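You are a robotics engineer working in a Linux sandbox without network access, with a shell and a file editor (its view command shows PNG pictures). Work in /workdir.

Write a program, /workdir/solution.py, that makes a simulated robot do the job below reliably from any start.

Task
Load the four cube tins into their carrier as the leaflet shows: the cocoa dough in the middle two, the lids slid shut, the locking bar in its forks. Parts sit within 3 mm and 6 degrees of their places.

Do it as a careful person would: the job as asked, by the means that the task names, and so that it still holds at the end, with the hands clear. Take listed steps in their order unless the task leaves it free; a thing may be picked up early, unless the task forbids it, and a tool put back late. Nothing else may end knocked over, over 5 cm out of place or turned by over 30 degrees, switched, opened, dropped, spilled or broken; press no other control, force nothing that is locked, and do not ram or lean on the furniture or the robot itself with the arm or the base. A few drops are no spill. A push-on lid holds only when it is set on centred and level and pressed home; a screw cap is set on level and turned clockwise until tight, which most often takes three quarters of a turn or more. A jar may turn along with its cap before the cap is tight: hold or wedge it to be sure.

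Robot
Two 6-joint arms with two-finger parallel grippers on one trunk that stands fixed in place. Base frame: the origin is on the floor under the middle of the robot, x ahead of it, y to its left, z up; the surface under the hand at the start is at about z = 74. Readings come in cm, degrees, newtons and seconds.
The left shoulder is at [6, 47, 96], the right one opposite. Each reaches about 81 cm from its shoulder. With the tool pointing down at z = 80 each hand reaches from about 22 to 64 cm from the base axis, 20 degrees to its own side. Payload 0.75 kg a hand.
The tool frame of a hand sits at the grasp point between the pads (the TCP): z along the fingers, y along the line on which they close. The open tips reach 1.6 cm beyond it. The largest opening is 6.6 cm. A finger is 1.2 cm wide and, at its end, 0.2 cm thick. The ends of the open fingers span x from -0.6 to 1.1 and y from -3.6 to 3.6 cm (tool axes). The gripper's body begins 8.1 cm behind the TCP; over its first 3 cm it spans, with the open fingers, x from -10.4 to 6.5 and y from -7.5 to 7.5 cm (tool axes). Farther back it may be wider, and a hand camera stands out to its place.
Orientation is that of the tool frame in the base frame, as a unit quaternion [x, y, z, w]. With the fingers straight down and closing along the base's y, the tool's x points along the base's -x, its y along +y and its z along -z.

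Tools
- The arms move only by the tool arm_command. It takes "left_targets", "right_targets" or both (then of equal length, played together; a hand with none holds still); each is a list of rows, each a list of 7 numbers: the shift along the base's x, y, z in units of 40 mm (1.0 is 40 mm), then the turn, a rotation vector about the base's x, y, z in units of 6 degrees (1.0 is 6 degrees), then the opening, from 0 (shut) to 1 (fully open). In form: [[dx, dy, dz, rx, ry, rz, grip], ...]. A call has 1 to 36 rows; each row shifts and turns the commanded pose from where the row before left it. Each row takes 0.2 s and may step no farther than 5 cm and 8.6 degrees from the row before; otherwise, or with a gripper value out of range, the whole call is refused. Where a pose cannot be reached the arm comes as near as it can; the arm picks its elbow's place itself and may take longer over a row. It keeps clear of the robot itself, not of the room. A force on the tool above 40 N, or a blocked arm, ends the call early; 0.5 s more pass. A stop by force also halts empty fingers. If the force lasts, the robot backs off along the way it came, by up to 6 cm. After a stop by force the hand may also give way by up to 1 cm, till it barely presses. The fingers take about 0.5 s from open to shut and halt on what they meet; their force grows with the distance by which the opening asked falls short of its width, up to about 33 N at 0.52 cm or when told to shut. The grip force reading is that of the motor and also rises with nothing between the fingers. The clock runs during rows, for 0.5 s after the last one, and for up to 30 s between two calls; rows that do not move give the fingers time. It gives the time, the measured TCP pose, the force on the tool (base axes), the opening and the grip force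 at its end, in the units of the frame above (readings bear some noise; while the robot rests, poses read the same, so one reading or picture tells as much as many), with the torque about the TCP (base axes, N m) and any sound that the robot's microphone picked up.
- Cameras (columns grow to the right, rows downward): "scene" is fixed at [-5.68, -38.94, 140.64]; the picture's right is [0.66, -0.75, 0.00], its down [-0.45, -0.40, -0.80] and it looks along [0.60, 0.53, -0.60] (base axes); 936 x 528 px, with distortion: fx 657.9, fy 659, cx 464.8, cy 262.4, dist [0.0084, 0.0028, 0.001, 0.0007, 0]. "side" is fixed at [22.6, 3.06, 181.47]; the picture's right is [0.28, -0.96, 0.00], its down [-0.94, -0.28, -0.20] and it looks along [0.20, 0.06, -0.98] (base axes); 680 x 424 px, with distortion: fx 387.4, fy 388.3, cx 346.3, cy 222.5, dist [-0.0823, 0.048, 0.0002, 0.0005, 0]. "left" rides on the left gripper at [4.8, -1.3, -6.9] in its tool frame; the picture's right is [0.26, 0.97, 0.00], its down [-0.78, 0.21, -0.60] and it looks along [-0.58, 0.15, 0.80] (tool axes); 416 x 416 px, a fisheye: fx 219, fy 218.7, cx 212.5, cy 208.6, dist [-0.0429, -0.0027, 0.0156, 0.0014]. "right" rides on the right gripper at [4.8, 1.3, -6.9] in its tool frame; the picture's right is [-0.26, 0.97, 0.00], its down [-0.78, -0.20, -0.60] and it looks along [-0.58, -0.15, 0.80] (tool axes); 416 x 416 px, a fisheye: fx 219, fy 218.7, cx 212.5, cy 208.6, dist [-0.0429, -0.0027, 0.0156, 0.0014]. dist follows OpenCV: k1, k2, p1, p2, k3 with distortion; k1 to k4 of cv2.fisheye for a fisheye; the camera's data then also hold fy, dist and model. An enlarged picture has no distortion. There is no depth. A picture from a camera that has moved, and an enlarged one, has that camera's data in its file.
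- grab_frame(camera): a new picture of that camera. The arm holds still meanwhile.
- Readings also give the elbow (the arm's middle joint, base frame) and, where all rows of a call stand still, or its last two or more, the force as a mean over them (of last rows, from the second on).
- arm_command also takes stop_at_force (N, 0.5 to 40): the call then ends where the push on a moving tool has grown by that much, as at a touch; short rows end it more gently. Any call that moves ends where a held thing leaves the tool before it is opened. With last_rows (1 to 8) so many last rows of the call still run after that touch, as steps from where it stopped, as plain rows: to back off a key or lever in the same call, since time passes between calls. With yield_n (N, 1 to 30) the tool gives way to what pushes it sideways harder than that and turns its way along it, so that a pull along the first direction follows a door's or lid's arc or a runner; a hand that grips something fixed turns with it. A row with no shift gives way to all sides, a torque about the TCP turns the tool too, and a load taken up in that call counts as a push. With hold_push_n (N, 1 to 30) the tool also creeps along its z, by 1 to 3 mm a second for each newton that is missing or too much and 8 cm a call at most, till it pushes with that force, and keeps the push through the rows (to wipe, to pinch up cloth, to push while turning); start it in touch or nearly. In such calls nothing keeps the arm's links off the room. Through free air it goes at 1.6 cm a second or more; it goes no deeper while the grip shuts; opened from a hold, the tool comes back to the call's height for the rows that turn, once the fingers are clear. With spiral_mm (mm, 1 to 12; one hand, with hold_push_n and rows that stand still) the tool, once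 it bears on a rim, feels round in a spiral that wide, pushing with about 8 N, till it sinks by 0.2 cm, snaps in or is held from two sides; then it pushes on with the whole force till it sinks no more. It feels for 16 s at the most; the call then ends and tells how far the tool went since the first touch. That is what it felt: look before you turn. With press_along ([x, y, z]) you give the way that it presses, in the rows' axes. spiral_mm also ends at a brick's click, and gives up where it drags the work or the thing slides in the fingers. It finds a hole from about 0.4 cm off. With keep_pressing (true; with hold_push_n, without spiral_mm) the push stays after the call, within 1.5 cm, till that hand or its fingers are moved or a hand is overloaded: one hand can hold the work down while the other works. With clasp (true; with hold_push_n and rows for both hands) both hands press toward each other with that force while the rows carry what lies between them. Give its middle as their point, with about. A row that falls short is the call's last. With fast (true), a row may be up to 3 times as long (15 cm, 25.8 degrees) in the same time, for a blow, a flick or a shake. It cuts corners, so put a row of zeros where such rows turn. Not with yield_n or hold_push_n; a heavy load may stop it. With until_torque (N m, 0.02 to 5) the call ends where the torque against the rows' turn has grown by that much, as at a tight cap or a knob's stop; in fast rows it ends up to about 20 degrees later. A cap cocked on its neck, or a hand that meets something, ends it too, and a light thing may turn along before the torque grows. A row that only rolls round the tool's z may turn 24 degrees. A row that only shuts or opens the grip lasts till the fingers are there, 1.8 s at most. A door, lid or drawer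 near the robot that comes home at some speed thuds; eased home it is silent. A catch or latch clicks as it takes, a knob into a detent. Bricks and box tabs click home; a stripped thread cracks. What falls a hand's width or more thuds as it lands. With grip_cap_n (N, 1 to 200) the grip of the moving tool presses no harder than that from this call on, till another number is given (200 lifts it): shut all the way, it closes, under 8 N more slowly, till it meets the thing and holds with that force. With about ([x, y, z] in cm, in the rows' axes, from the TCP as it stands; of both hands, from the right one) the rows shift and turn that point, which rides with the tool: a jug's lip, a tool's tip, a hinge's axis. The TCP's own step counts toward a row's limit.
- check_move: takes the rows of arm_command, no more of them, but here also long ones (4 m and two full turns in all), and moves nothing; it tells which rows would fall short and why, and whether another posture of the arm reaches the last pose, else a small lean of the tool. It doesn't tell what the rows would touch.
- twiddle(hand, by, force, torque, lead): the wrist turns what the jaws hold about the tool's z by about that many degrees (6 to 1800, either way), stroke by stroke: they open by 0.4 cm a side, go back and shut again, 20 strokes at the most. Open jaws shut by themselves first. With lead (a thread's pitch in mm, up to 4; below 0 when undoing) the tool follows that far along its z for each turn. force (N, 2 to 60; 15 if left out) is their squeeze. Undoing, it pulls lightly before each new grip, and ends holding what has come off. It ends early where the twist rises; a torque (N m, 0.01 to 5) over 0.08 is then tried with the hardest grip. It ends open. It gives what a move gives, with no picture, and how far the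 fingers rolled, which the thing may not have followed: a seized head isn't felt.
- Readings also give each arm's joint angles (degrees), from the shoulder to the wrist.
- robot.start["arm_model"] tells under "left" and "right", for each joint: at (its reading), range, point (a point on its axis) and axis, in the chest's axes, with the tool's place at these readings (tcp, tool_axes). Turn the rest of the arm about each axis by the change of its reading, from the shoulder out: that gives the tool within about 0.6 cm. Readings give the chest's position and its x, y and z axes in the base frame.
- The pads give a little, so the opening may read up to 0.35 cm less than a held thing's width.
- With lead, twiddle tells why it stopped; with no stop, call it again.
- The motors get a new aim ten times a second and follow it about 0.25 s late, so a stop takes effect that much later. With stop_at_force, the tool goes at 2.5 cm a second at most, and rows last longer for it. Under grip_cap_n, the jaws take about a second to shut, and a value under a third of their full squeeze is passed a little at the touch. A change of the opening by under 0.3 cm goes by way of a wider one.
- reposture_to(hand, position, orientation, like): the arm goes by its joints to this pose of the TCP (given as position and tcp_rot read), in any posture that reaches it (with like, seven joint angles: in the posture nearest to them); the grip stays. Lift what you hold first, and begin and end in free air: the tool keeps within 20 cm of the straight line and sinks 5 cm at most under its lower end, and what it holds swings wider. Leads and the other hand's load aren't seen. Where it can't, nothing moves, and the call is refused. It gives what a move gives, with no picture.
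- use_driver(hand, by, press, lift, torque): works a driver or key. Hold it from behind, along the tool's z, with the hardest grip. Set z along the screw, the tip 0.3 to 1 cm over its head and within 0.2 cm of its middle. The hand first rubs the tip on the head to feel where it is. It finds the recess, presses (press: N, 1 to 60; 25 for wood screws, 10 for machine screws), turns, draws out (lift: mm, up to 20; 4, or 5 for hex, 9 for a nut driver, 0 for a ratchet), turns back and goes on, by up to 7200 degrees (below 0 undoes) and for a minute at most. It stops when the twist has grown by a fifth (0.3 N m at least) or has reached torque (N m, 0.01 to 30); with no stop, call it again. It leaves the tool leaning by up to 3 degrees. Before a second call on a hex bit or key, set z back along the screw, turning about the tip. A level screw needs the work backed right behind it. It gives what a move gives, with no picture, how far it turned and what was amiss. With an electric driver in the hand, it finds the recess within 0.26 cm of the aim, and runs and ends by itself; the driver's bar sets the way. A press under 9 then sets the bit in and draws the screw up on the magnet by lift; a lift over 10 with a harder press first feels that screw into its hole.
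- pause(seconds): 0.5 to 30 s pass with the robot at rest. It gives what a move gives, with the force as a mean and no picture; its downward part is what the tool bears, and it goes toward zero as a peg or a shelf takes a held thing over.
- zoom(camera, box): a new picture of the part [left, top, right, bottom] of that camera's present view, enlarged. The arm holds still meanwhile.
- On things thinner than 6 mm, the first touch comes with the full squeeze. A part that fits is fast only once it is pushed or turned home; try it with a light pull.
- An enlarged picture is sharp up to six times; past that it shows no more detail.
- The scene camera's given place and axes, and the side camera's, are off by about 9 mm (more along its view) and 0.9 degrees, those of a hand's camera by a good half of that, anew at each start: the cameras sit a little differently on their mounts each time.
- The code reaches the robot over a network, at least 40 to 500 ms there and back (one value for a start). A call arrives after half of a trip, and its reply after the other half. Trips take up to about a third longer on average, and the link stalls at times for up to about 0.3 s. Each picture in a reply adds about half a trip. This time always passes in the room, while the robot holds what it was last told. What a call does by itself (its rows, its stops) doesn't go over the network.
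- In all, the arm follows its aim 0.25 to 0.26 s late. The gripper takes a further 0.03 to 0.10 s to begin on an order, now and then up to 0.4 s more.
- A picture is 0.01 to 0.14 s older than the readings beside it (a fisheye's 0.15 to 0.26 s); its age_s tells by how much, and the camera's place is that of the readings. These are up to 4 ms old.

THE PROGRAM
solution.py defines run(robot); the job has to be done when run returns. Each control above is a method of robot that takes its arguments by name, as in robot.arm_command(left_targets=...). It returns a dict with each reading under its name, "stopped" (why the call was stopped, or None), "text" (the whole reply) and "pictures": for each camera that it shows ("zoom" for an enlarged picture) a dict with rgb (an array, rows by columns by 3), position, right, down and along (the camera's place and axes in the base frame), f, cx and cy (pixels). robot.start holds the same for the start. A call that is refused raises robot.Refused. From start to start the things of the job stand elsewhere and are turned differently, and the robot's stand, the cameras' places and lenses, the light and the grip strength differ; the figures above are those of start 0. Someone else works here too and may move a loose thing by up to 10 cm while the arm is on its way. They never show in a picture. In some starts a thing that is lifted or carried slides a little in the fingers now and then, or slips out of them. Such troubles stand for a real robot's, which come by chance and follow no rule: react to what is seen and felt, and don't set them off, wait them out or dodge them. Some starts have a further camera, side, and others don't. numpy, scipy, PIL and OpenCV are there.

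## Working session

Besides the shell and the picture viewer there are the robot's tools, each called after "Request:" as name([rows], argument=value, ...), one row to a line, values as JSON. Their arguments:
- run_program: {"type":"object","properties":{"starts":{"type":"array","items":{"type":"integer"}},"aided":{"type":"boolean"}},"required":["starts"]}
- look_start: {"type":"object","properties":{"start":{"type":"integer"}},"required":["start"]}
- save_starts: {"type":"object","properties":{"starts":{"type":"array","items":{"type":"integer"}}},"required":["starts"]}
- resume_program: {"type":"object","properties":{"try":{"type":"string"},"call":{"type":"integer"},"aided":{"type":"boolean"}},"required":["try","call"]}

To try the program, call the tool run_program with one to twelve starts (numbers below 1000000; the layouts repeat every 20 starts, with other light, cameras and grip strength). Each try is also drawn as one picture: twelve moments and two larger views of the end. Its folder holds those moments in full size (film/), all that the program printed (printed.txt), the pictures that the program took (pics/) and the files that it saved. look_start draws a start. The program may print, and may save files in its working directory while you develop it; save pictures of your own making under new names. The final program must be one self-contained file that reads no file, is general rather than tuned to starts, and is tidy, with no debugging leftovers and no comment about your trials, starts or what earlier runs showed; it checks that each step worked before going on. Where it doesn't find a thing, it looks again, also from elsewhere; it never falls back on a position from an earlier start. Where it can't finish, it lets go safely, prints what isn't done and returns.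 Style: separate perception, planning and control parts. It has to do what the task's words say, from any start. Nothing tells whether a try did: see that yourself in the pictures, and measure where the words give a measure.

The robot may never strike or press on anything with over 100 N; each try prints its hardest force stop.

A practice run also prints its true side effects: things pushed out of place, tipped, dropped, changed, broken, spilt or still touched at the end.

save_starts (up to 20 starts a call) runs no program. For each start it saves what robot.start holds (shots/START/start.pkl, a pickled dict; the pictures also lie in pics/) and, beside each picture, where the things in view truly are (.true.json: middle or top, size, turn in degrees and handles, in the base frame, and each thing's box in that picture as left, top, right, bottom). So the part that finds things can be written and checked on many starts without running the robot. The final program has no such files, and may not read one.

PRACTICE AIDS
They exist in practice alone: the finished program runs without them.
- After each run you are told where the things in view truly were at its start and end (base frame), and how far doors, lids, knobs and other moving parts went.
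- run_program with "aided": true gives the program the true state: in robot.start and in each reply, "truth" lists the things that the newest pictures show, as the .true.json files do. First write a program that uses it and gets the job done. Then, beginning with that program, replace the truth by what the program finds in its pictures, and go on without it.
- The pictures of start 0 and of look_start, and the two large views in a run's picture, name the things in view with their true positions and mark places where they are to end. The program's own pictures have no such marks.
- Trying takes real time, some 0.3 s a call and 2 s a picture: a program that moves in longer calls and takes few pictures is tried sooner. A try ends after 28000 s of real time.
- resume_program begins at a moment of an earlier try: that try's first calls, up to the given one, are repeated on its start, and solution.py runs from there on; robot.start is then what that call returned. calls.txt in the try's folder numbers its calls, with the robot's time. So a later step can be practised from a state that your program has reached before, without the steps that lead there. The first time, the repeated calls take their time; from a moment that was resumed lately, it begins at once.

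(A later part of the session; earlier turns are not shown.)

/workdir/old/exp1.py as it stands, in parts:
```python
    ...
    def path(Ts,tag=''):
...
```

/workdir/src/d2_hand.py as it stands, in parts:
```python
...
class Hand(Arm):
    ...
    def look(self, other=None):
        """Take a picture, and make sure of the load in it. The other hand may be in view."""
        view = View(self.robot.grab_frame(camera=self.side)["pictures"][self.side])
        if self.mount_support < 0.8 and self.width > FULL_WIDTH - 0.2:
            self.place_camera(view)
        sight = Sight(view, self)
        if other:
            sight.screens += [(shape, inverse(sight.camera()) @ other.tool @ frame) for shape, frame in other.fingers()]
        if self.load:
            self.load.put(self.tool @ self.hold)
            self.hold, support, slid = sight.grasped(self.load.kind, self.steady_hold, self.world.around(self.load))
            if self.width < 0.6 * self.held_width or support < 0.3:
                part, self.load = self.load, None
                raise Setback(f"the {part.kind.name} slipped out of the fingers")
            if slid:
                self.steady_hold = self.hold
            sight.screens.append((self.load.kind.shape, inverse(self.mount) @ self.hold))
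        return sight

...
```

```bash
cd /workdir && cat src/d1_arm.py; head -5 runs/054_start4105/calls.txt; ls runs/054_start4105/pics | wc -l; ls runs/054_start4105/pics | head -8; ls runs/054_start4105/film; cat build.sh
```

```text
# ============================================================================
# Control: one arm, steered through its joints' friction
# ============================================================================

class Setback(Exception):
    """A step did not work out; it may be tried again."""


class Arm:
    """Moves a hand to true poses.

    reading is the pose that the motors report, corrected by the joints' offsets; tool is the true pose, which differs
    from it by the error that the camera last showed.
    A joint rests anywhere within a band round its aim, so each aim is led by half of that band.
    """

    ROW_UNITS = np.array([4, 4, 4, 6, 6, 6])
    BAND = np.array([0.2, 1.6, 0.9, 0.0, 0.0, 0.0])
    RUN_UP = np.array([0.6, 1.0, 0.8, 1.0, 1.0, 1.0])
    OFFSET_SIZES = np.array([0.6, 0.6, 0.6, 2.5, 2.0, 3.0, 0.7, 0.7, 0.3, 0.3, 0.3, 0.5])
    SIGHT_NOISE = np.array([0.2, 0.2, 0.15, 0.4, 0.4, 0.4])

    def __init__(self, robot, side):
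        start = robot.start
        self.robot, self.side = robot, side
        self.kinematics = Kinematics(start["arm_model"][side], pose(start["chest position"], np.array(start["chest axes"]).T))
        self.offsets, self.usual_error, self.error, self.lead, self.sag = np.zeros((5, 6))
        self.sightings = []
        self.command = self._read(start)
        self.opening = FULL_WIDTH

    def _read(self, reply):
        key = self.side + "_"
        reported = pose(reply[key + "position"], Rotation.from_quat(reply[key + "tcp_rot"]).as_matrix())
        self.motors = self.kinematics.solve(reported, np.array(reply[key + "joint angles"])[self.kinematics.live])
        self.width = reply[key + "width"]
        return reported

    @property
    def joints(self):
        return self.motors + self.offsets

    @property
    def reading(self):
        return self.kinematics.forward(self.joints)

    @property
    def tool(self):
        return offset(self.reading, self.error)

    def calibrate(self, sights):
        """Fit the joints' offsets to the hand's poses as seen from the carrier, and correct the other pictures by them."""
        def expected(motors, values):
            return offset(self.kinematics.forward(motors + values[:6]), values[6:])

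        def misses(values):
            seen = [difference(tool, expected(motors, values)) / self.SIGHT_NOISE for motors, tool in self.sightings]
            return np.r_[values / self.OFFSET_SIZES, np.ravel(seen)]

        self.sightings = (self.sightings + [(sight.motors, sight.tool) for sight in sights if sight.tied])[:8]
        values = optimize.least_squares(misses, np.zeros(12), loss="soft_l1", f_scale=2).x
        self.offsets, self.usual_error, self.error = values[:6], values[6:], values[6:]
        for sight in sights:
            if not sight.tied:
                sight.error = difference(expected(sight.motors, values), sight.reading)

    def eased(self, goal):
        """The goal, tilted about the fingertips as far as the elbow needs to stay bent."""
        tip = apply(goal, TIP)
        axis = unit(np.cross(tip - self.kinematics.shoulder, [0, 0, 1]))
        for _ in range(12):
            lack = 1.3 - self.kinematics.spare_reach(offset(goal, -self.error))
            if lack < 0.02:
                return goal
            goal = tool_at(tip, rotvec(3 * min(lack, 3) * axis) @ goal[:3, :3])
        raise Setback(f"the {self.side} arm is too short for a move")

    def reaches(self, goal, spare=1.8):
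        """Whether the hand can come down on the pose with the elbow and the wrist both bent."""
        goal = offset(goal, -self.error)
        if self.kinematics.spare_reach(goal) < spare:
            return False
        joints = self.kinematics.follow([raised(goal, height) for height in (0, 8)], np.zeros(6))
        return self.kinematics.at_ease(joints) and (joints[:, 4] > 13).all()

    def faces(self, goal):
        """Whether the hand's camera is on the shoulder's side in that pose, as when the wrist is not twisted."""
        return goal[:3, 1] @ unit(np.cross([0, 0, 1], goal[:3, 3] - self.kinematics.shoulder)) > 0.8

    def route(self, start, end, count=25):
        """Poses from start to end: in a straight line, or by the joints where that would wind up the wrist."""
        shares = np.linspace(0, 1, count)
        line = [blend(start, end, share) for share in shares]
        joints = self.kinematics.follow([offset(frame, -self.error) for frame in line], self.joints)
        smooth = (np.abs(np.diff(joints[:, [3, 5]], axis=0)) < [15, 90]).all()
        if smooth and abs(joints[-1, 3]) < 100 and np.abs(joints[:, 3]).max() < 135:
            return line
        last = self.kinematics.solve(offset(end, -self.error))
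        return [offset(self.kinematics.forward(joints[0] + share * (last - joints[0])), self.error) for share in shares]

    def _send(self, steps, **manner):
        """Send steps (cm and degrees) as rows; gives the pose that is reported after them."""
        rows = [[*map(float, step / self.ROW_UNITS), self.opening / FULL_WIDTH] for step in steps]
        for first in range(0, len(rows), 36):
            try:
                reply = self.robot.arm_command(**{self.side + "_targets": rows[first:first + 36]}, **manner)
            except self.robot.Refused as refusal:
                raise Setback(f"a move was refused: {refusal}") from refusal
            reported = self._read(reply)
            if reply["stopped"]:
                raise Setback(reply["stopped"])
        return reported

    def _play(self, aims):
        """Send the aims as rows, and one more to come to rest."""
        steps = []
        for aim in aims + aims[-1:]:
            distance, angle = apart(aim, self.command)
            count = int(max(distance / 4.5, angle / 8)) + 1
            steps += [difference(aim, self.command) / count] * count
            self.command = aim
        self._send(steps)

    def settle(self):
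        """Take up the commanded pose anew, since a call that was stopped leaves it unknown."""
        self.command = self._send(np.zeros((3, 6)))
        self.lead, self.sag = np.zeros((2, 6))

    def move(self, *goals, pace=2.5, learn=1.0):
        """Go in straight lines through the goals, pace cm a row. learn is how far the move is to teach the sag."""
        aims, last, joints, lead = [], self.reading, self.joints, self.lead
        for goal in goals:
            goal = offset(self.eased(goal), -self.error)
            distance, angle = apart(goal, last)
            swing = np.abs(self.kinematics.solve(goal, joints) - joints)[:3].max()
            count = int(max(distance / pace, angle / min(7.0, 4 * pace), swing / 7)) + 1
            for step in range(1, count + 1):
                wanted = self.kinematics.solve(blend(last, goal, step / count), joints)
                lead = np.clip(lead + (wanted - joints) / 0.15, -1, 1)
                joints = wanted
                aims.append(offset(self.kinematics.forward(joints - self.offsets + lead * self.BAND / 2), -self.sag))
            last = goal
        self._play(aims)
        self.lead = lead
        distance, angle = apart(self.reading, last)
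        if distance > 4 or angle > 8:
            raise Setback(f"the {self.side} hand did not get where it was sent")
        sag = difference(self.kinematics.forward(self.motors + lead * self.BAND / 2), self.command)
        self.sag = self.sag + learn * (sag - self.sag)

    def arrive(self, goal, way=(0, 0, -1)):
        """Reach the goal with a slow run-up of every joint, so that each trails as it will on the way onward."""
        goal = self.eased(goal)
        end = offset(goal, -self.error)
        joints = self.kinematics.solve(end, self.joints)
        back = joints - self.kinematics.solve(shifted(end, 0.8 * unit(way)), joints)
        back = np.sign(back + [0.1, -0.3, 0, 0.1, 0.1, 0.1]) * np.clip(np.abs(back), self.RUN_UP, 2.0)
        start = offset(self.kinematics.forward(joints + back), self.error)
        distance = apart(self.tool, goal)[0]
        self.move(start, *(blend(start, goal, share) for share in np.linspace(0, 1, 7)),
                  pace=max(0.8, distance / 8), learn=0.6 if distance < 1 else 1.0)

    def grip(self, opening):
        self.opening = float(np.clip(opening, 0, FULL_WIDTH))
        self._play([self.command])
1 3.0 s arm_command
2 4.0 s arm_command
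3 7.7 s arm_command
4 8.8 s arm_command
5 10.1 s arm_command
1232
000_left.json
000_left.png
000_right.json
000_right.png
000_scene.json
000_scene.png
000_side.json
000_side.png
00_0s.png
01_91s.png
02_217s.png
03_367s.png
04_707s.png
05_1117s.png
06_1526s.png
07_1876s.png
08_2567s.png
09_3169s.png
10_4103s.png
11_4418s.png
#!/bin/bash
# build.sh LAST RESUME FIRST
cd /workdir; cat src/*.py > solution.py
if [ "$1" != final ]; then printf "\nLAST=${1:-99}\nRESUME='/workdir/runs/$2'\nFIRST=${3:-0}\nMORE=${MORE:-1300}\nINJECT=dict(${INJ:-most=0})\n" >> solution.py; cat hook.py >> solution.py; fi
python3 -c "exec(open('solution.py').read())"
```

```bash
cd /workdir && cat src/c_plan.py
```

```text
# ============================================================================
# Planning: clearances, grasps and free places. A choice is None where nothing will do.
# ============================================================================

Grasp = namedtuple("Grasp", "tool opening width depth tipping", defaults=[np.eye(4)])
ROLL_RELEASE = 2 * ROLL_RADIUS + 0.5
ROLL_LANDING = (0, 0, -2.9)  # a roll that lands leaning comes to rest over this point of its axis
OVER_ROLL = (0.7, -0.7, 6.0)  # from a roll's top to where the camera sees into the tin
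TIN_RELEASE = 2 * RIM_HALF + 0.5
BAR_TRAIL = 21.0  # a bar that is drawn by its end pivots about the point this far behind


def headroom(points, parts, margin):
    return (points[:, 2] - ground(points, parts, margin)).min()


def lattice(xs, ys, zs, step=1.5):
    return box(*(np.linspace(low, high, int(abs(high - low) / step) + 2) for low, high in (xs, ys, zs)))


def finger_points(width):
    rings = [finger_solid(1, depth)[4:] for depth in (-1.6, -1.3, -1.0, -0.7, -0.4, 0, 0.5, 1, 2, 3, 4, 5.5)]
    return np.vstack(mirrored(np.vstack(rings) + [0, width / 2, 0]))


def hand_points(width):
    """Points on the hand in the tool frame: fingers, their slides, the rail, the camera and the block opposite."""
    slides = mirrored(lattice([-1.8, 1.8], [width / 2 + 1, width / 2 + 4.2], [-8, -6.5]))
    return np.vstack([finger_points(width), *slides, lattice([-2.4, 2.4], [-7.5, 7.5], [-11.5, -8.8]),
                      lattice([3.6, 6.5], [-2.6, 2.6], [-9, -6.6]), lattice([-12, -5], [-3, 3], [-15, -9.5], 3)])


def tool_at(tip, rotation):
    return pose(tip - rotation @ TIP, rotation)


def slope(angle):
    return np.tan(np.radians(angle))


def tin_grasp(side, tilt):
    """Across the rim, from outside; slanting fingers take it higher up, so as to pass over the forks."""
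    depth = np.interp(tilt, [25, 45], [1.5, 0.95])
    tool = tool_at([-0.3, 0, TIN_HEIGHT - depth], tool_rotation(0, tilt))
    return Grasp(pose(rotation=rot_z(side)) @ tool, FULL_WIDTH, 2 * RIM_HALF, depth + 0.5)


def roll_grasp(heading, tilt):
    """By the top only, since the fingers have little room in a tin."""
    tool = tool_at([0.2 * slope(tilt), 0, ROLL_HEIGHT - 0.95], tool_rotation(0, tilt))
    return Grasp(pose(rotation=rot_z(heading)) @ tool, 5.2, 2 * ROLL_RADIUS, 1.4)


def fingertips_on(point, rotation):
    """The tool pose in which the shut fingers bear on the point with their lowest edge."""
    return pose(point - rotation @ finger_solid(1, 0)[1], rotation)


def lid_grasp(side, tilt):
    """By the tab: by its two edges from behind (side 0), or by its faces, which turns the lid square to the fingers."""
    height = LID_TOP + 0.3 + 0.48 * np.sin(np.radians(abs(tilt)))
    tool = tool_at([0.1 + 0.6 * slope(tilt), 0, height], tool_rotation(0, tilt))
    frame = pose([TAB_X, 0, 0], rot_z(side)) @ tool
    if side == 0:
        return Grasp(frame, 5.0, 2 * TAB_HALF, 1.7)
    return Grasp(frame, 3.2, 0.26, 1.7, pose([TAB_X, 0, 0], rot_z(wrap(side, 90))) @ pose([-TAB_X, 0, 0]))


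def bar_grasp(tilt, lean=0.0, along=0.0, pitch=0, play=2.0):
    """Across the bar as it lies, on edge or flat. Leaning fingers reach farther; the bar then tips to lie square in them."""
    width, leans, levels = (BAR_HEIGHT, [8, 42], [0.12, -1.4]) if pitch else (BAR_WIDTH, [0, 10], [0.65, 0.12])
    opening, rotation = width + play, rot_y(-lean) @ tool_rotation(-90, tilt)
    lowest = apply(tool_at(np.zeros(3), rotation), finger_points(opening))[:, 2].min()
    tip = inverse(BAR.resting(np.zeros(3), 0, rot_y(pitch))) @ pose([0, along, np.interp(lean, leans, levels) - lowest])
    return Grasp(tip @ tool_at(np.zeros(3), rotation), opening, width, 1.6, tip @ pose(rotation=rot_y(-lean)) @ inverse(tip))


def round_grasps(kind):
    """Grasps from all round, for a part that lies any way up."""
    for side, tilt in itertools.product((0, 180), range(-180, 180, 8)):
        rotation = tool_rotation(side, tilt)
        along = rotation[:, 2]
        if kind in ROLLS:
            for turn in range(0, 180, 45):
                yield Grasp(pose(rotation=rot_z(turn)) @ tool_at(kind.middle + 0.3 * along, rotation), 5.2, 2 * ROLL_RADIUS, 2.6)
        elif kind is TIN:
            tool = tool_at(kind.middle + along * (2.0 - 2.7 / np.abs(along).max()), rotation)
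            for turn in (0, 90):
                yield Grasp(pose(rotation=rot_z(turn)) @ tool, FULL_WIDTH, 5.7, 2.4)
        else:
            deepest = apply(tool_at(np.zeros(3), rotation), finger_points(0))[:, 2].max()
            for skirt in (-3.05, 3.05) if along[2] > 0.45 else ():
                yield Grasp(tool_at([-0.5, skirt, LID_SKIRT - deepest], rotation), 2.8, 0.5, 1.4)
            rotation = rot_x(90) @ rotation
            if along[0] < -0.7:
                yield Grasp(tool_at([LID_HALF - 1.7, 0, LID_TOP - 0.1], rotation), 3.2, 0.24, 2.2)


def can_grasp(arm, frame, grasp, others, margin=0.0):
    tool = frame @ grasp.tool
    return arm.reaches(tool, 1.8 + margin) and headroom(apply(tool, hand_points(grasp.opening)), others, 0.15 + margin) > 0.1


def carrier_grasp(along, tilt):
    """By the walls between two pockets."""
    return Grasp(tool_at([0.2, along, CARRIER_FLOOR + 0.65], tool_rotation(0, tilt)), 4.0, 2.05, 1.6)


def choose_carrier_place(arm, world, origin):
    """The grasp, and a free place near the carrier's origin from which its far pocket is easier to reach.

    Drawn by its middle, the carrier keeps its heading; drawn by its far part, it pivots about its near end.
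    """
    def stretch(frame):
        return max(0.0, 3.0 - arm.kinematics.spare_reach(frame @ POCKETS[0] @ tin_grasp(0, 30).tool))

    carrier, pivot, leash = world.carrier, pose([0, 14, 0]), max(4.2, apart(world.carrier.frame, origin)[0])
    draws = [(0, carrier.frame @ pose([x, y, 0])) for x in range(-4, 1) for y in range(5)]
    draws += [(-POCKET_PITCH, carrier.frame @ pivot @ pose([0, y, 0], rot_z(turn)) @ inverse(pivot))
              for turn in range(-15, 0, 3) for y in range(5) if yaw_of(carrier.frame) + turn > -9]
    draws.sort(key=lambda draw: stretch(draw[1]) + np.dot(apart(draw[1], carrier.frame), [0.2, 0.04]))
    for along, place in draws:
        helps = stretch(place) < stretch(carrier.frame) - 1.3
        if helps and apart(place, origin)[0] < leash and is_free(world, carrier, place, 1.0):
            for grasp in (carrier_grasp(along, tilt) for tilt in range(21, 58, 3)):
                if can_grasp(arm, carrier.frame, grasp, world.parts(carrier)):
                    return grasp, place
    return None


def choose_tin(arm, world, pocket):
    """The tin and the grasp with the least tilt that also reaches the pocket; near tins first."""
    tins = sorted(world.upright(TIN), key=lambda tin: tin.frame[0, 3])
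    for turned, tilt, tin, side in itertools.product((45, 100), range(15, 61, 3), tins, (0, 90, -90, 180)):
        if (abs(wrap(yaw_of(tin.frame) + side)) <= turned and arm.reaches(pocket @ tin_grasp(0, tilt).tool)
                and can_grasp(arm, tin.frame, tin_grasp(side, tilt), world.parts(tin))):
            tin.put(tin.frame @ pose(rotation=rot_z(side)))
            return tin, tin_grasp(0, tilt)
    return None


def clear_of(tool, width, *parts):
    """The tool pose, raised as far as fingers of that width need to stay off the parts."""
    return raised(tool, max(0.0, 0.15 - headroom(apply(tool, finger_points(width)), parts, 0.1)))


def choose_roll(arm, world, kind, tin):
    """The roll and grasp, and the heading at the tin that lets it be lowered farthest."""
    seat = tin.frame @ ROLL_SEAT
    options = [(clear_of(tool, ROLL_RELEASE, tin)[2, 3] - tool[2, 3] + 0.004 * tilt + 0.002 * abs(heading), heading, tilt)
               for heading in range(-60, 1, 15) for tilt in range(6, 55, 3)
               for tool in [seat @ roll_grasp(heading, tilt).tool] if arm.reaches(tool, 2.5)]
    rolls = sorted(world.upright(kind), key=lambda roll: -roll.frame[1, 3])
    for (_, heading, tilt), roll, turn in itertools.product(sorted(options), rolls, (-20, -45, 0, -70, 20, -95)):
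        frame = roll.frame @ pose(rotation=rot_z(turn - heading - yaw_of(roll.frame)))
        if can_grasp(arm, frame, roll_grasp(heading, tilt), world.parts(roll)):
            roll.put(frame)
            return roll, roll_grasp(heading, tilt)
    return None


def sliding_grasps(arm, tin):
    """The grasps with which a lid can be slid home on the tin, the least tilted first."""
    grasps = [lid_grasp(0, tilt) for tilt in range(15, 49, 3)]
    return [grasp for grasp in grasps if arm.reaches(tin.frame @ pose([0.4, 0, 0]) @ LID_SHUT @ grasp.tool)]


def choose_lid(arm, world, tin):
    """A lid that the arm can slide onto the tin as it lies, and the grasp."""
    for grasp, lid in itertools.product(sliding_grasps(arm, tin), world.upright(LID)):
        if can_grasp(arm, lid.frame, grasp, world.parts(lid)):
            return lid, grasp
    return None


def is_free(world, part, frame, gap):
    points = apply(frame, part.kind.shape.middles[::3])
    return world.room_at(points).min() > gap and ground(points, world.parts(part), gap).max() <= TABLE_Z


def turning_ways(arm, kind, frame, pitch, others):
    """The grasps that bring a part from the frame to the pitch, each with the pitch at which to let go; the easiest first."""
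    ways = []
    for grasp in round_grasps(kind):
        tilt = 180 - lean_of(frame @ grasp.tool)
        if tilt < 56 and abs((frame @ grasp.tool)[2, 1]) < 0.35 and can_grasp(arm, frame, grasp, others):
            for lean in range(-72, 73, 12) if kind is LID and pitch == 0 else range(-24, 25, 8):
                tool = kind.resting(np.zeros(3), TABLE_Z, rot_y(pitch + lean)) @ grasp.tool
                if lean_of(tool) > 126 and headroom(apply(tool, hand_points(grasp.opening)), [], 0) > 0.25:
                    ways.append((np.linalg.norm([tilt, 180 - lean_of(tool), 1.3 * lean, 60 * tool[2, 1]]), grasp, pitch + lean))
    return [way[1:] for way in sorted(ways, key=lambda way: way[0])]


def free_spots(arm, world, part):
    """Points of the table within the arm's easy reach that have room round them, the roomiest and nearest first."""
    spots = TABLE_GRID[::5, ::5].reshape(-1, 3)
    spots = spots[np.abs(np.linalg.norm((spots - arm.kinematics.shoulder)[:, :2], axis=1) - 43) < 13]
    spots = spots[np.argsort(np.linalg.norm(spots - part.middle, axis=1))]
    return np.vstack([spots[(world.room_at(spots) > gap - 1) & (ground(spots, world.parts(part), gap) <= TABLE_Z)][:40:4]
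                      for gap in (8, 6.5, 5)])


def choose_turn(hands, world, part):
    """The hand, the grasp and the pose to let go in, for a part that cannot be used as it lies.

    It is turned as near to upright as will go in one step; failing that, it is moved to where it can be turned.
    """
    def moves(arm, start, goal):
        ways = turning_ways(arm, kind, start, goal, others)[:12]
        for (way, release), spot, yaw in itertools.product(ways, spots, range(0, 360, 30)):
            end = kind.resting(spot, TABLE_Z, rot_z(yaw) @ rot_y(release))
            if arm.faces(end @ way.tool) and can_grasp(arm, end, way, others):
                yield way, end

    kind, others, spots = part.kind, world.parts(part), free_spots(hands[0], world, part)
    pitches = list(kind.lies)
    *better, present = pitches[:pitches.index(kind.pitch_of(part.frame)) + 1]
    spins = range(0, 360, max(kind.period, 45)) if present == 180 else [0]
    for pitch, hand, spin in itertools.product([*better, present], hands, spins):
        frame = part.frame @ pose(rotation=rot_z(spin))
        for grasp, place in moves(hand, frame, pitch):
            if pitch == 0 or pitch in better or any(moves(hands[0], place, better[-1])):
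                part.put(frame)
                return hand, grasp, place
    return None


def choose_parking(hand, world):
    """Where the load can be put back: where it came from, else in a free place."""
    part, grasp = hand.load, Grasp(inverse(hand.hold), hand.width + 1, hand.width, 0)
    places = (part.kind.resting(spot, TABLE_Z, rot_z(turn) @ hand.picked_at[:3, :3])
              for spot in free_spots(hand, world, part) for turn in (0, 20, -20, 40, 60))
    for place in itertools.chain([hand.picked_at], (place for place in places if is_free(world, part, place, 1.0))):
        if can_grasp(hand, raised(place, 0.4), grasp, world.parts(part)):
            return place
    return hand.picked_at


def choose_relay(giver, taker, world, tin):
    """A lid, the giver's grasp, and a free place to which it can bring the lid for the taker."""
    lids = sorted(world.upright(LID), key=lambda lid: np.linalg.norm(lid.frame[:3, 3] - taker.kinematics.shoulder))
    places = [pose([x, y, TABLE_Z], rot_z(yaw)) for x in range(30, 56, 2) for y in range(-14, 14, 2)
              for yaw in (-15, -30, -45)]
    grasps = [lid_grasp(side, tilt) for sides in ((90, 0, -90), (65, -65, 115, -115))
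              for tilt in range(10, 46, 5) for side in sides]
    for taking, lid in itertools.product(sliding_grasps(taker, tin), lids):
        others = world.parts(lid)
        free = [place for place in places if taker.reaches(place @ taking.tool, 3.0) and is_free(world, lid, place, 1.5)]
        free.sort(key=lambda place: np.dot(apart(place, lid.frame), [1, 0.05]))
        for grasp in grasps:
            if can_grasp(giver, lid.frame, grasp, others):
                for place in free:
                    if (can_grasp(giver, place @ inverse(grasp.tipping), grasp, others)
                            and can_grasp(taker, place, taking, others)):
                        return lid, grasp, place
    return None


def choose_bar_grasp(arm, world, bar):
    """The most upright grasp of the bar. A flat one is taken beside its middle, to leave room for the other hand."""
    pitch = BAR.pitch_of(bar.frame)
    grasps = (bar_grasp(tilt, lean, along, pitch, play) for play in (2.0, 1.2) for lean in range(0, 43, 2)
              for tilt in range(15, 46, 5) for along in ((3, 2, 4, 1, 5) if pitch else (0,)))
    return next((grasp for grasp in grasps if can_grasp(arm, bar.frame, grasp, world.parts(bar))), None)


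def bar_waits_well(arm, world, bar, place, margin=0.0):
    """Whether upright fingers can take the bar from the place once the carrier is full."""
    grasp = bar_grasp(15, pitch=BAR.pitch_of(place))
    lids = [Part(LID, world.carrier.frame @ pocket @ LID_SHUT) for pocket in POCKETS]
    points = apply(place @ grasp.tool, hand_points(grasp.opening))
    return (apply(place, BAR.middle)[2] < TABLE_Z + 1 and arm.reaches(place @ grasp.tool, 2.0 + margin)
            and headroom(points, world.parts(bar) + lids, 0.2 + margin) > 0.1)


def choose_bar_place(giver, taker, world, bar, grasp):
    """A free place to which the giver can bring the bar with that grasp, and where it can wait for the taker."""
    middle, lie = bar.middle, BAR.resting(np.zeros(3), 0, rot_y(0 if grasp.width == BAR_WIDTH else 90))
    spots = [spot for spot in TABLE_GRID[::2, ::2].reshape(-1, 3)
             if all(26 < abreast(spot, arm.kinematics.shoulder) < 62 for arm in (giver, taker))]
    stands = sorted(itertools.product(spots, range(-20, 91, 5)),
                    key=lambda stand: abreast(stand[0], middle) + 0.2 * abs(stand[1]))
    for gap, (spot, yaw) in itertools.product((1.8, 1.2), stands):
        place = pose(spot, rot_z(yaw)) @ lie
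        if (is_free(world, bar, place, gap) and bar_waits_well(taker, world, bar, place, 0.8)
                and can_grasp(giver, place @ inverse(grasp.tipping), grasp, world.parts(bar), 0.8)):
            return place
    raise Setback("there is no room to set the bar down")


def towed(bar, spot, bend):
    """The bar's poses as the spot on its left end is drawn out along it, and then round toward the arm by the bend."""
    start = point = apply(bar.frame, spot)
    tail = start - BAR_TRAIL * bar.frame[:3, 1]
    for turn in np.interp(range(20), [3, 10], [0, bend]):
        yield pose(point, rot_z(angle_about(np.eye(3)[2], bar.frame[:3, 1], point - tail))) @ pose(-start) @ bar.frame
        point = point + rot_z(yaw_of(bar.frame) + turn) @ [0, 2, 0]
        tail = point + BAR_TRAIL * unit(tail - point)


def choose_tow(arm, world, bar):
    """The spot on the bar to press on, the tool's rotation, and the bar's poses on its way to where it can be taken."""
    def is_open(place):
        tool = fingertips_on(apply(place, spot), rotation)
        return (arm.reaches(tool, 2.5) and headroom(apply(tool, body), world.parts(bar), margin) > 0.1
                and world.room_at(apply(place, [spot]))[0] > 1 and not runs_through(place, world.loose))

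    body, margin = hand_points(0), 0.7 if len(world.loaded) < 4 else 0.3
    for inset, lean, tilt, bend in itertools.product((3.5, 1.5), range(0, 36, 5), (10, 25, 40), (45, 25, 5)):
        spot = BAR.middle + [0, BAR_HALF - inset, 0] + bar.frame[2, :3] * [BAR_WIDTH / 2, 0, BAR_HEIGHT / 2]
        rotation = rot_y(-lean) @ tool_rotation(-90, tilt)
        places = list(itertools.takewhile(is_open, towed(bar, spot, bend)))
        for count, place in enumerate(places[:-1]):
            if bar_waits_well(arm, world, bar, place, 0.5):
                return spot, rotation, places[:count + 2]
    return None


def lies_in(part, seat):
    """Whether a part is so far into its seat that it need not be lifted again."""
    bounds = {TIN: [0.5, 0.5, 0.4], LID: [4.5, 0.6, 0.4], BAR: [0.6, 1.0, 0.6]}.get(part.kind, [1.5, 1.5, 1.5])
    return (np.abs(apply(inverse(seat), part.middle) - part.kind.middle) < bounds).all()


def sits_right(kind, miss):
    """Whether a measured miss is within the job's bounds, with room for the measuring's error."""
    across, up, turn = {TIN: (0.3, 0.25, 4), LID: (0.2, 0.25, 4), BAR: (0.45, 0.45, 4)}.get(kind, (0.15, 0.3, 4))
    return np.linalg.norm(miss[:2]) < across and miss[2] < up and np.linalg.norm(miss[3:]) < turn


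def centring_shift(misses):
    """How to draw a roll that had these misses in turn. Its tin has play, so a miss that lasts takes a longer draw."""
    way = unit(misses[-1])
    lasting = list(itertools.takewhile(lambda miss: unit(miss) @ way > 0.6, misses[-2::-1]))
    return -0.9 * misses[-1] - 0.1 * min(len(lasting), 3) * way


def bar_between(ends):
    """The bar's pose relative to its seat, from how far its right and left end lie from their places."""
    across, _, up = np.degrees((ends[1] - ends[0]) / (2 * BAR_HALF))
    return pose(ends.mean(0), rot_z(-across) @ rot_x(up))
```

```bash
cd /workdir/runs/054_start4105 && grep -c grab calls.txt; ls pics | sed -n 9,20p; cat pics/$(ls pics | grep json | sed -n 10p); echo; awk '$2>1780 && $2<2350 && /grab/' calls.txt | tr '\n' ';' | sed 's/ grab_frame//g'; grep -v -E "arm_command$|grab_frame$" calls.txt | head; cat /workdir/v.py; cat /workdir/hook.py
```

```text
612
012_left.json
012_left.png
015_left.json
015_left.png
017_left.json
017_left.png
020_left.json
020_left.png
022_left.json
022_left.png
026_right.json
026_right.png
{"position": [48.16, -10.07, 99.58], "right": [-0.1088, 0.9915, 0.072], "down": [0.5732, 0.0034, 0.8194], "along": [0.8121, 0.1305, -0.5686], "f": 219.0, "cx": 212.5, "cy": 208.6, "fy": 218.7, "dist": [-0.0429, -0.0027, 0.0156, 0.0014], "model": "fisheye", "age_s": 0.199}
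908 1781.4 s;910 1783.9 s;912 1786.3 s;915 1790.7 s;918 1800.2 s;920 1803.5 s;935 1819.7 s;937 1826.6 s;941 1834.5 s;943 1837.5 s;945 1840.3 s;956 1867.8 s;970 1897.0 s;972 1901.3 s;974 1905.6 s;976 1910.0 s;978 1914.3 s;981 1921.3 s;983 1925.7 s;994 1949.3 s;996 1953.7 s;998 1958.0 s;1000 1962.3 s;1002 1966.7 s;1005 1973.5 s;1007 1977.8 s;1010 2012.5 s;1012 2015.5 s;1014 2019.5 s;1019 2037.5 s;1021 2040.5 s;1023 2043.8 s;1025 2047.0 s;1027 2050.3 s;1029 2052.3 s;1033 2058.9 s;1037 2063.1 s;1039 2069.5 s;1045 2077.4 s;1047 2083.9 s;1056 2106.0 s;1058 2110.1 s;1060 2114.5 s;1062 2118.8 s;1064 2123.2 s;1067 2130.1 s;1069 2134.5 s;1080 2157.7 s;1082 2162.0 s;1084 2166.3 s;1086 2170.7 s;1088 2175.0 s;1091 2181.8 s;1093 2186.2 s;1104 2209.2 s;1106 2213.4 s;1108 2217.7 s;1110 2222.0 s;1112 2226.4 s;1115 2233.0 s;1117 2237.4 s;1128 2261.0 s;1130 2265.2 s;1132 2269.5 s;1134 2273.8 s;1136 2278.2 s;1139 2285.2 s;1141 2289.5 s;1152 2312.7 s;1154 2317.1 s;1156 2321.4 s;1158 2325.8 s;1160 2330.1 s;1163 2337.1 s;1165 2341.4 s;"""v.py run n... : overlays of load and nearest parts as the program would fit them"""
from lib import *
r=sys.argv[1]; ims=[]; SC=float(os.environ.get('SC',1.5)); CROP=eval(os.environ.get('CROP','(0,0,416,300)'))
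for n in map(int,sys.argv[2:]):
    if not os.path.exists(f'{rundir(r)}/s/{n:03d}.pkl'): continue
    S,h=sight(r,n); items=[]; f=f'{rundir(r)}/s/{n:03d}.fit'
    if os.path.exists(f):
        for k,T in load(f): items.append((k.shape,T,(0,255,0) if not items else (0,200,255)))
    elif h.load:
        hold,sup,_=S.grasped(h.load.kind,h.hold); items.append((h.load.kind.shape,inverse(h.mount)@hold))
    if os.environ.get('RAW'): items=[]
    g=float(os.environ.get('G',.7)); S.view.rgb=(255*(S.view.rgb/255)**g).astype(np.uint8)
    a,b,c,d=(int(x*SC) for x in CROP); im=draw(S.view,items,SC)[b:d,a:c].copy(); cv2.putText(im,str(n),(3,16),0,.55,(255,0,255),2); ims.append(im)
mont(ims,'pics/a.png',int(os.environ.get('C',3)))


# ---- development harness ----
import pickle, time, traceback, json, os, sys
sys.path.insert(0,'/workdir')
import dev as _dev
from PIL import Image as _Image
np.set_printoptions(precision=2,suppress=True,linewidth=220,floatmode='fixed')
_K={k.name:k for k in (CARRIER,TIN,LID,PLAIN,COCOA,BAR)}
_OBJ={**{n:k for n,k in _K.items()},**{n+'.shape':k.shape for n,k in _K.items()},'F1':FINGERS[1],'F-1':FINGERS[-1]}
class _P(pickle.Pickler):
    def persistent_id(s,o):
        if isinstance(o,_Robot): return 'robot'
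        if isinstance(o,type) and globals().get(o.__name__) is o and o is not Rotation: return 'class:'+o.__name__
        if isinstance(o,(Kind,Shape)): return next((n for n,k in _OBJ.items() if k is o),None)
def _load(f,robot=None):
    class U(pickle.Unpickler):
        def persistent_load(s,i): return robot if i=='robot' else globals()[i[6:]] if i.startswith('class:') else _OBJ[i]
    return U(open(f,'rb')).load()
_S=dict(n=0,t=0,truth=None,t0=time.time())
def log(*a):
    a=tuple(str(x)[:70] if isinstance(x,Exception) else x for x in a)
    a+=_S.pop('extra',())
    with open('log.txt','a') as f: print(f"[{_S['n']:3d}]",*[round(x,2) if isinstance(x,float) else x for x in a],file=f)
def _true(part,frame=None):
    frame=part.frame if frame is None else frame; key={'plain roll':'plain','cocoa roll':'cocoa','tin':'cube tin'}.get(part.kind.name,part.kind.name)
    c=[t for t in _S['truth'] or [] if key in t['name']]
    return min(c,key=lambda t:np.hypot(*(t['centre'][:2]-frame[:2,3]))) if c else None
def _rel(h,part):
    a,b=_true(part),_true(h.load,h.tool@h.hold)
    if not(a and b): return ()
    return 'true',apply(inverse(pose([*a['centre'][:2],a['foot_top_z'][0]],rot_z(yaw_of(part.frame)))),np.array(b['centre'])-[0,0,b['size'][2]/2]),b['tilt']
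class _Robot:
    def __init__(s,r): s.r=r; s.start=r.start; s.Refused=r.Refused
    def __getattr__(s,name):
        def call(**k):
            r=getattr(s.r,name)(**k); _S['n']+=1; _S['t']=r.get('time_s',_S['t']); _S['last']=r
            if r.get('pictures'):
                _S['pic']=list(r['pictures'].values())[0]
                if r.get('truth'):
                    _S['truth']=r['truth']; open('truth.jsonl','a').write(json.dumps([_S['n'],r['truth']])+'\n')
            if r.get('stopped'): log('STOPPED',r['stopped'][:90],r['left_force'])
            for key in r:
                if 'sound' in key or 'heard' in key: log('SOUND',r[key])
            return r
        return call
def _wrap(cls,name,after):
    f=getattr(cls,name)
    def g(self,*a,**k):
        r=f(self,*a,**k); after(self,r,*a,**k); return r
    setattr(cls,name,g)
def _looked(h,s,*a,**k):
    s.n=_S['n']; s.fixes=[]
    os.makedirs('s',exist_ok=True)
    _P(open(f's/{s.n:03d}.pkl','wb')).dump(dict(pic={k:v for k,v in _S['pic'].items() if k!='rgb'},hand={k:v for k,v in h.__dict__.items() if k not in('kinematics','world')},kin=h.kinematics,parts=(h.world.carrier,h.world.loaded,h.world.loose),truth=_S['truth']))
    _Image.fromarray(s.view.rgb).save(f's/{s.n:03d}.png')
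def _tracked(h,s,part,*a,**k):
    f=next(f for f in s.fixes if f.error is h.error)
    if h.load and h.load.kind is LID and part.kind is CARRIER: part=min((p for p in h.world.loaded if p.kind is TIN),key=lambda p:apart(p.frame,h.tool)[0])
    _P(open(f's/{s.n:03d}.fit','wb')).dump(([(h.load.kind,inverse(h.mount)@h.hold)] if h.load else [])+[(p.kind,inverse(h.tool@h.mount)@p.frame) for p in h.world.parts() if p.root is part.root and p is not h.load])
    log(h.side[0],'track',part.kind.name,'{%.1f %.1f %.1f'%(*part.frame[:2,3],yaw_of(part.frame)),'sh %.2f de'%f.shown,(h.error-h.usual_error)[2:5],'} %.2f'%f.support,
        *(('load',difference(inverse(part.frame)@h.tool@h.hold,np.eye(4)),'%.2f'%getattr(s,'gs',0),*_rel(h,part)) if h.load else ('tip',apply(inverse(part.frame)@h.tool,TIP))))
_wrap(Hand,'look',_looked); _wrap(Hand,'track',_tracked)
_wrap(Sight,'locate',lambda s,r,*a,**k: s.fixes.append(r) if hasattr(s,'fixes') else None)
_gauge=gauge
def gauge(part,spread,sights,others,quick=False):
    r=_gauge(part,spread,sights,others,quick); _S['gs']=r[1]
    if _S.get('making'): return r
    for s in sights: _P(open(f's/{s.n:03d}.fit','wb')).dump([(part.kind,inverse(s.camera())@r[0])]); s.gs=r[1]
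    a=_true(part); b=min((t for t in _S['truth'] or [] if t['name']=='cube tin'),key=lambda t:np.hypot(*(t['centre'][:2]-part.frame[:2,3])),default=None)
    if a and part.kind is BAR and len(sights)==1: log('  offered',difference(r[0],part.frame),'%.2f'%r[1],apply(r[0],BAR.middle)-a['centre'])
    if a and b and part.kind in (LID,PLAIN,COCOA): _S['extra']=('true',rot_z(-yaw_of(part.frame))@(np.array(a['centre'])-b['centre']),a['tilt'])
    return r
def _gr(s,r,kind,hold,*a,**k):
    s.gs=r[1]; d=apply(inverse(r[0]),TIP)-apply(inverse(hold),TIP); t=difference(r[0],hold)[3:]
    if r[2] or r[1]<.45: log('  HOLD',kind.name,'dtip',d,'turn',t,'%.2f'%r[1])
_wrap(Sight,'grasped',_gr)
_wrap(Arm,'grip',lambda h,r,*a,**k: log(h.side[0],'grip',float(a[0]),'->',h.width))
def _wb(job,r):
    h=job.left; log('  bar',r[0],r[1],'%.2f'%_S['gs'],*_rel(h,job.world.carrier))
_wrap(Job,'watch_bar',_wb)
_sb=Job.steer_bar
def _steer(job,ends,*a,**k): log('steer',ends[0],ends[1]); return _sb(job,ends,*a,**k)
Job.steer_bar=_steer
_wrap(Job,'inspect',lambda job,r,part: log('CONFIRM',part.kind.name,r))
class _Done(Exception): pass
def _next(job,r):
    if r[0].__name__!='prove': _P(open(f'state{_S["n"]}.pkl','wb')).dump((0,job)); log('==',r[0].__name__,len(job.world.loaded),'t',_S['t'],'real',round(time.time()-_S['t0']))
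    if (len(job.world.loaded)>=LAST and r[0].__name__!='prove') or _S['n']>_S.get('n0',0)+MORE: raise _Done
    if r[0].__name__=='turn_over': log('TURN',r[2].side,'lean %.0f -> %.0f tilt %.0f -> %.0f'%(lean_of(r[1].frame),lean_of(r[4]),180-lean_of(r[1].frame@r[3].tool),180-lean_of(r[4]@r[3].tool)),r[4][:2,3])
_wrap(Job,'next_step',_next)
_wrap(Job,'survey',lambda job,r: log('survey missing',[k.name for k in job.world.missing()]))
_make_out=make_out
def make_out(guess,*a):
    _S['making']=1; r=_make_out(guess,*a); _S['making']=0; kind=guess.kind
    for s in a[1]: _P(open(f's/{s.n:03d}.fit','wb')).dump([(kind,inverse(s.camera())@r[0])])
    p=Part(kind,r[0]); t=_true(p)
    log('STRAY',kind.name,p.middle,'lean %.0f sup %.2f'%(lean_of(r[0]),r[1]),*(('true',t['centre'],t['tilt']) if t else ())); return r
import random
def _inject(h,row):
    def cut(rows):
        del h._send; rows=[r/h.ROW_UNITS for r in rows]
        k=min(row,len(rows)-1); R=[[*map(float,r),0.0] for r in rows[:k]]+[[*map(float,r),min(1,(h.width+1.2)/6.6)] for r in (list(rows[k:k+1])+[np.zeros(6)]*3)[:3]]
        h._read(h.robot.arm_command(**{h.side+'_targets':R})); raise Setback('injected drop')
    h._send=cut
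def _picked(h,r,part,grasp):
    rng=_S.setdefault('rng',random.Random(str(h.robot.start['left_position'])))
    if rng.random()<INJECT.get('lock' if len(h.world.loaded)==12 else part.kind.name.split()[-1],0) and _S.get('drops',0)<INJECT['most'] and _S.get('lastdrop')!=len(h.world.loaded):
        _S['drops']=_S.get('drops',0)+1; _S['lastdrop']=len(h.world.loaded); _inject(h,rng.randint(*INJECT['rows']))
_wrap(Hand,'pick',_picked)
_wrap(Hand,'take_from',lambda h,r,*a: log('TAKEN',h.width))
def _dragged(h,r,shift): log('  asked',shift[:2],'went',(apply(h.tool,TIP)-_S['tip0']))
_drag=Hand.drag
def _d(h,shift): _S['tip0']=apply(h.tool,TIP); _drag(h,shift); _dragged(h,0,shift)
Hand.drag=_d
_wrap(Hand,'touch_down',lambda h,r,part,aim: log('  touched',h.tool[:3,3]-aim()[:3,3],_S['last']['left_force']))
if INJECT.get('off'):
    _placing=Hand.placing
    def _p2(h,frame):
        rng=random.Random(str(h.robot.start['left_position'])+str(len(h.world.loaded)))
        return _placing(h,shifted(frame,rot_z(rng.uniform(0,360))@[INJECT['off'],0,0]) if h.load.kind in ROLLS else frame)
    Hand.placing=_p2
if INJECT.get('early'):
    Job.next_seat=lambda job:(BAR,job.world.carrier,BAR_SEAT)
    Job.preparation=lambda job,f=Job.preparation: None if _S.get('stood') else f(job)
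    _wrap(Hand,'take_from',lambda *a:_S.update(stood=1))
    def lock(*a): raise _Done
    Job.lock=lock
def _resume_file(robot):
    def miss(f):
        n=int(f.split('state')[-1][:-4]); l=next(l for l in open(os.path.dirname(f)+'/calls.txt') if l.split()[0]==str(n))
        return abs(float(l.split()[1])-robot.start['time_s'])
    return min(('/workdir/runs/'+f.replace('/workdir/runs/','') for f in RESUME.split(',')),key=miss)
def run(robot):
    robot=_Robot(robot)
    if robot.start['time_s']>0: job=_load(_resume_file(robot),robot)[1]; job.__dict__.setdefault('drawn_from',[]); job.surveyed&=not FIRST; _S['n']=int(_resume_file(robot).split('state')[-1][:-4])
    else: job=Job(robot)
    _S['n0']=_S['n']; Part.trusted=False
    try:
        done=job.work(); job.stand_down(); log('== end',done,len(job.jolted),_S['t'],round(time.time()-_S['t0']))
    except _Done: pass
    except Exception:
        log('EXC',[(f.name,f.lineno) for f in traceback.extract_tb(sys.exc_info()[2])][2:],repr(sys.exc_info()[1])); print(sys.exc_info()[1])
print=lambda *a,_p=print,**k: _p(*a,**k) if k else log('SETBACK',str(a[0])[9:79]) if str(a[0]).startswith('Setback') else None
```

```bash
cd /workdir && cat > t82.py <<'E'
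import sys,glob,cv2,numpy as np,os
r=sys.argv[1]; ims=[]
SC=float(os.environ.get('SC',1)); C=int(os.environ.get('C',4))
for n in sys.argv[2:]:
    f=[f for f in glob.glob(f'runs/{r}/pics/*.png') if int(os.path.basename(f).split('_')[0])==int(n)]
    if not f: continue
    im=cv2.imread(f[0]); im=(255*(im/255)**.75).astype(np.uint8)[:330]; im=cv2.resize(im,None,fx=SC,fy=SC); cv2.putText(im,os.path.basename(f[0])[:-4],(3,16),0,.55,(255,0,255),2); ims.append(im)
while len(ims)%C: ims.append(ims[0]*0)
cv2.imwrite('pics/a.png',np.vstack([np.hstack(ims[i:i+C]) for i in range(0,len(ims),C)]))
E
awk '$2>1600 && $2<1790 && /grab/' runs/054_start4105/calls.txt | tr '\n' ';' | sed 's/ grab_frame//g'; SC=0.8 python3 t82.py 054_start4105 915 918 920 935 937 941 943 945 956 970 972 974 976 978 981 983
```

```text
801 1601.5 s;803 1603.7 s;805 1606.1 s;807 1608.8 s;809 1611.4 s;812 1616.0 s;816 1626.5 s;818 1629.4 s;820 1632.4 s;822 1634.5 s;826 1638.7 s;828 1642.7 s;833 1650.5 s;837 1660.9 s;839 1663.9 s;841 1666.9 s;843 1669.0 s;847 1673.2 s;849 1680.1 s;851 1683.8 s;853 1687.5 s;855 1689.5 s;857 1691.8 s;859 1694.6 s;861 1697.6 s;864 1702.3 s;868 1715.1 s;870 1718.3 s;872 1720.5 s;876 1724.6 s;878 1728.7 s;883 1736.4 s;887 1748.3 s;889 1751.5 s;891 1754.4 s;893 1756.4 s;897 1760.5 s;900 1770.3 s;902 1774.0 s;904 1777.0 s;906 1779.2 s;908 1781.4 s;910 1783.9 s;912 1786.3 s;
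```

View /workdir/pics/a.png

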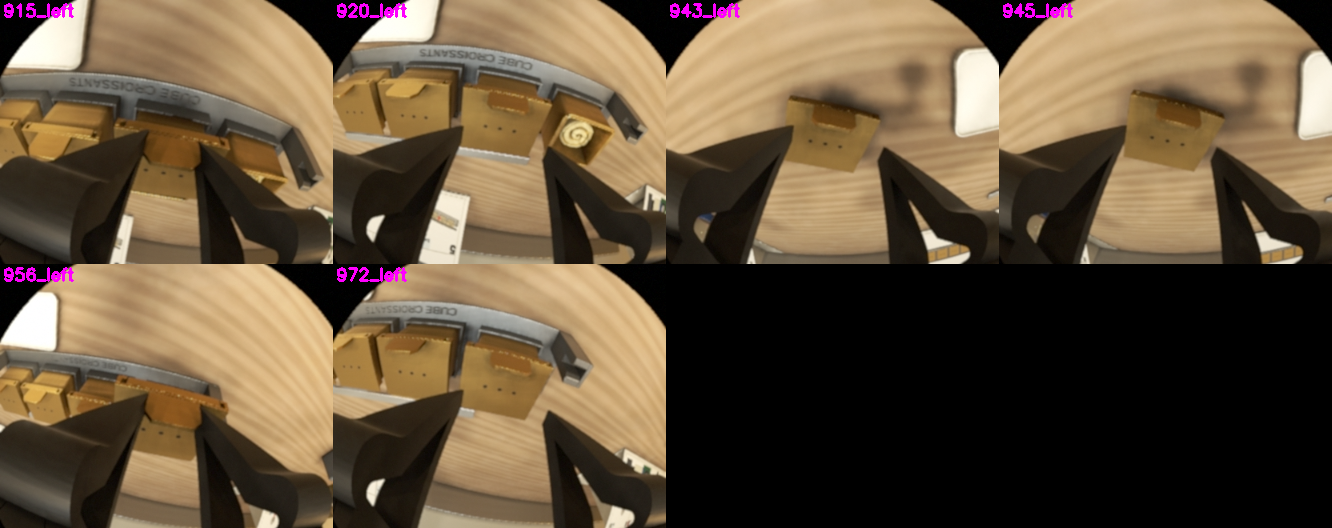

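```bash
cd /workdir && python3 - <<'E'
import glob,os
r='runs/054_start4105'
ps=sorted((int(os.path.basename(f).split('_')[0]),os.path.basename(f)[:-4]) for f in glob.glob(r+'/pics/*.png') if not os.path.basename(f).startswith('000'))
gs=[l.split() for l in open(r+'/calls.txt') if 'grab' in l]
print(len(ps),len(gs))
print([ (p[1],g[0],g[1]) for p,g in zip(ps,gs)][:6])
print(' '.join(p[1].replace('_left','L').replace('_right','R') for p in ps if 960<p[0]<1330))
E
cat runs/054_start4105/pics/972_left.json; echo; tail -3 runs/054_start4105/calls.txt; ls runs/054_start4105/pics | sort -n | tail -2
```

```text
612 612
[('012_left', '10', '19.4'), ('015_left', '12', '23.8'), ('017_left', '14', '28.1'), ('020_left', '16', '32.5'), ('022_left', '18', '36.8'), ('026_right', '21', '43.8')]
962L 965L 967L 969L 972L 975L 977L 992L 994L 998R 1000R 1002R 1013R 1028L 1030L 1032L 1034L 1036L 1039R 1041R 1052L 1054L 1056L 1058L 1060L 1063R 1066R 1069L 1071L 1073L 1078L 1080L 1082L 1084L 1086L 1088L 1092L 1096L 1098L 1104L 1107L 1116L 1118L 1120L 1122L 1124L 1127R 1129R 1140L 1142L 1144L 1146L 1148L 1151R 1153R 1165L 1167L 1169L 1171L 1173L 1176R 1178R 1189L 1191L 1193L 1195L 1197L 1200R 1202R 1214L 1216L 1218L 1220L 1222L 1225R 1227R 1230L 1232L 1234L 1239L 1241L 1243L 1245L 1247L 1249L 1253L 1255L 1261L 1264L 1273L 1275L 1277L 1279L 1281L 1284R 1286R 1297L 1299L 1301L 1303L 1305L 1308R 1310R 1321L 1324L 1326L 1328L
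{"position": [38.48, 48.94, 91.21], "right": [-0.4416, 0.8957, -0.0527], "down": [0.5348, 0.3099, 0.7862], "along": [0.7204, 0.3189, -0.6158], "f": 219.0, "cx": 212.5, "cy": 208.6, "fy": 218.7, "dist": [-0.0429, -0.0027, 0.0156, 0.0014], "model": "fisheye", "age_s": 0.233}
2022 4410.2 s arm_command
2023 4416.4 s arm_command
2024 4418.1 s arm_command
2091_left.json
2091_left.png
```

```bash
cd /workdir && SC=0.8 python3 t82.py 054_start4105 975 977 992 994 998 1000 1002 1013 1028 1030 1032 1034 1036 1039 1041 1069 1071 1073 1078 1088
```

```text
(no output)
```

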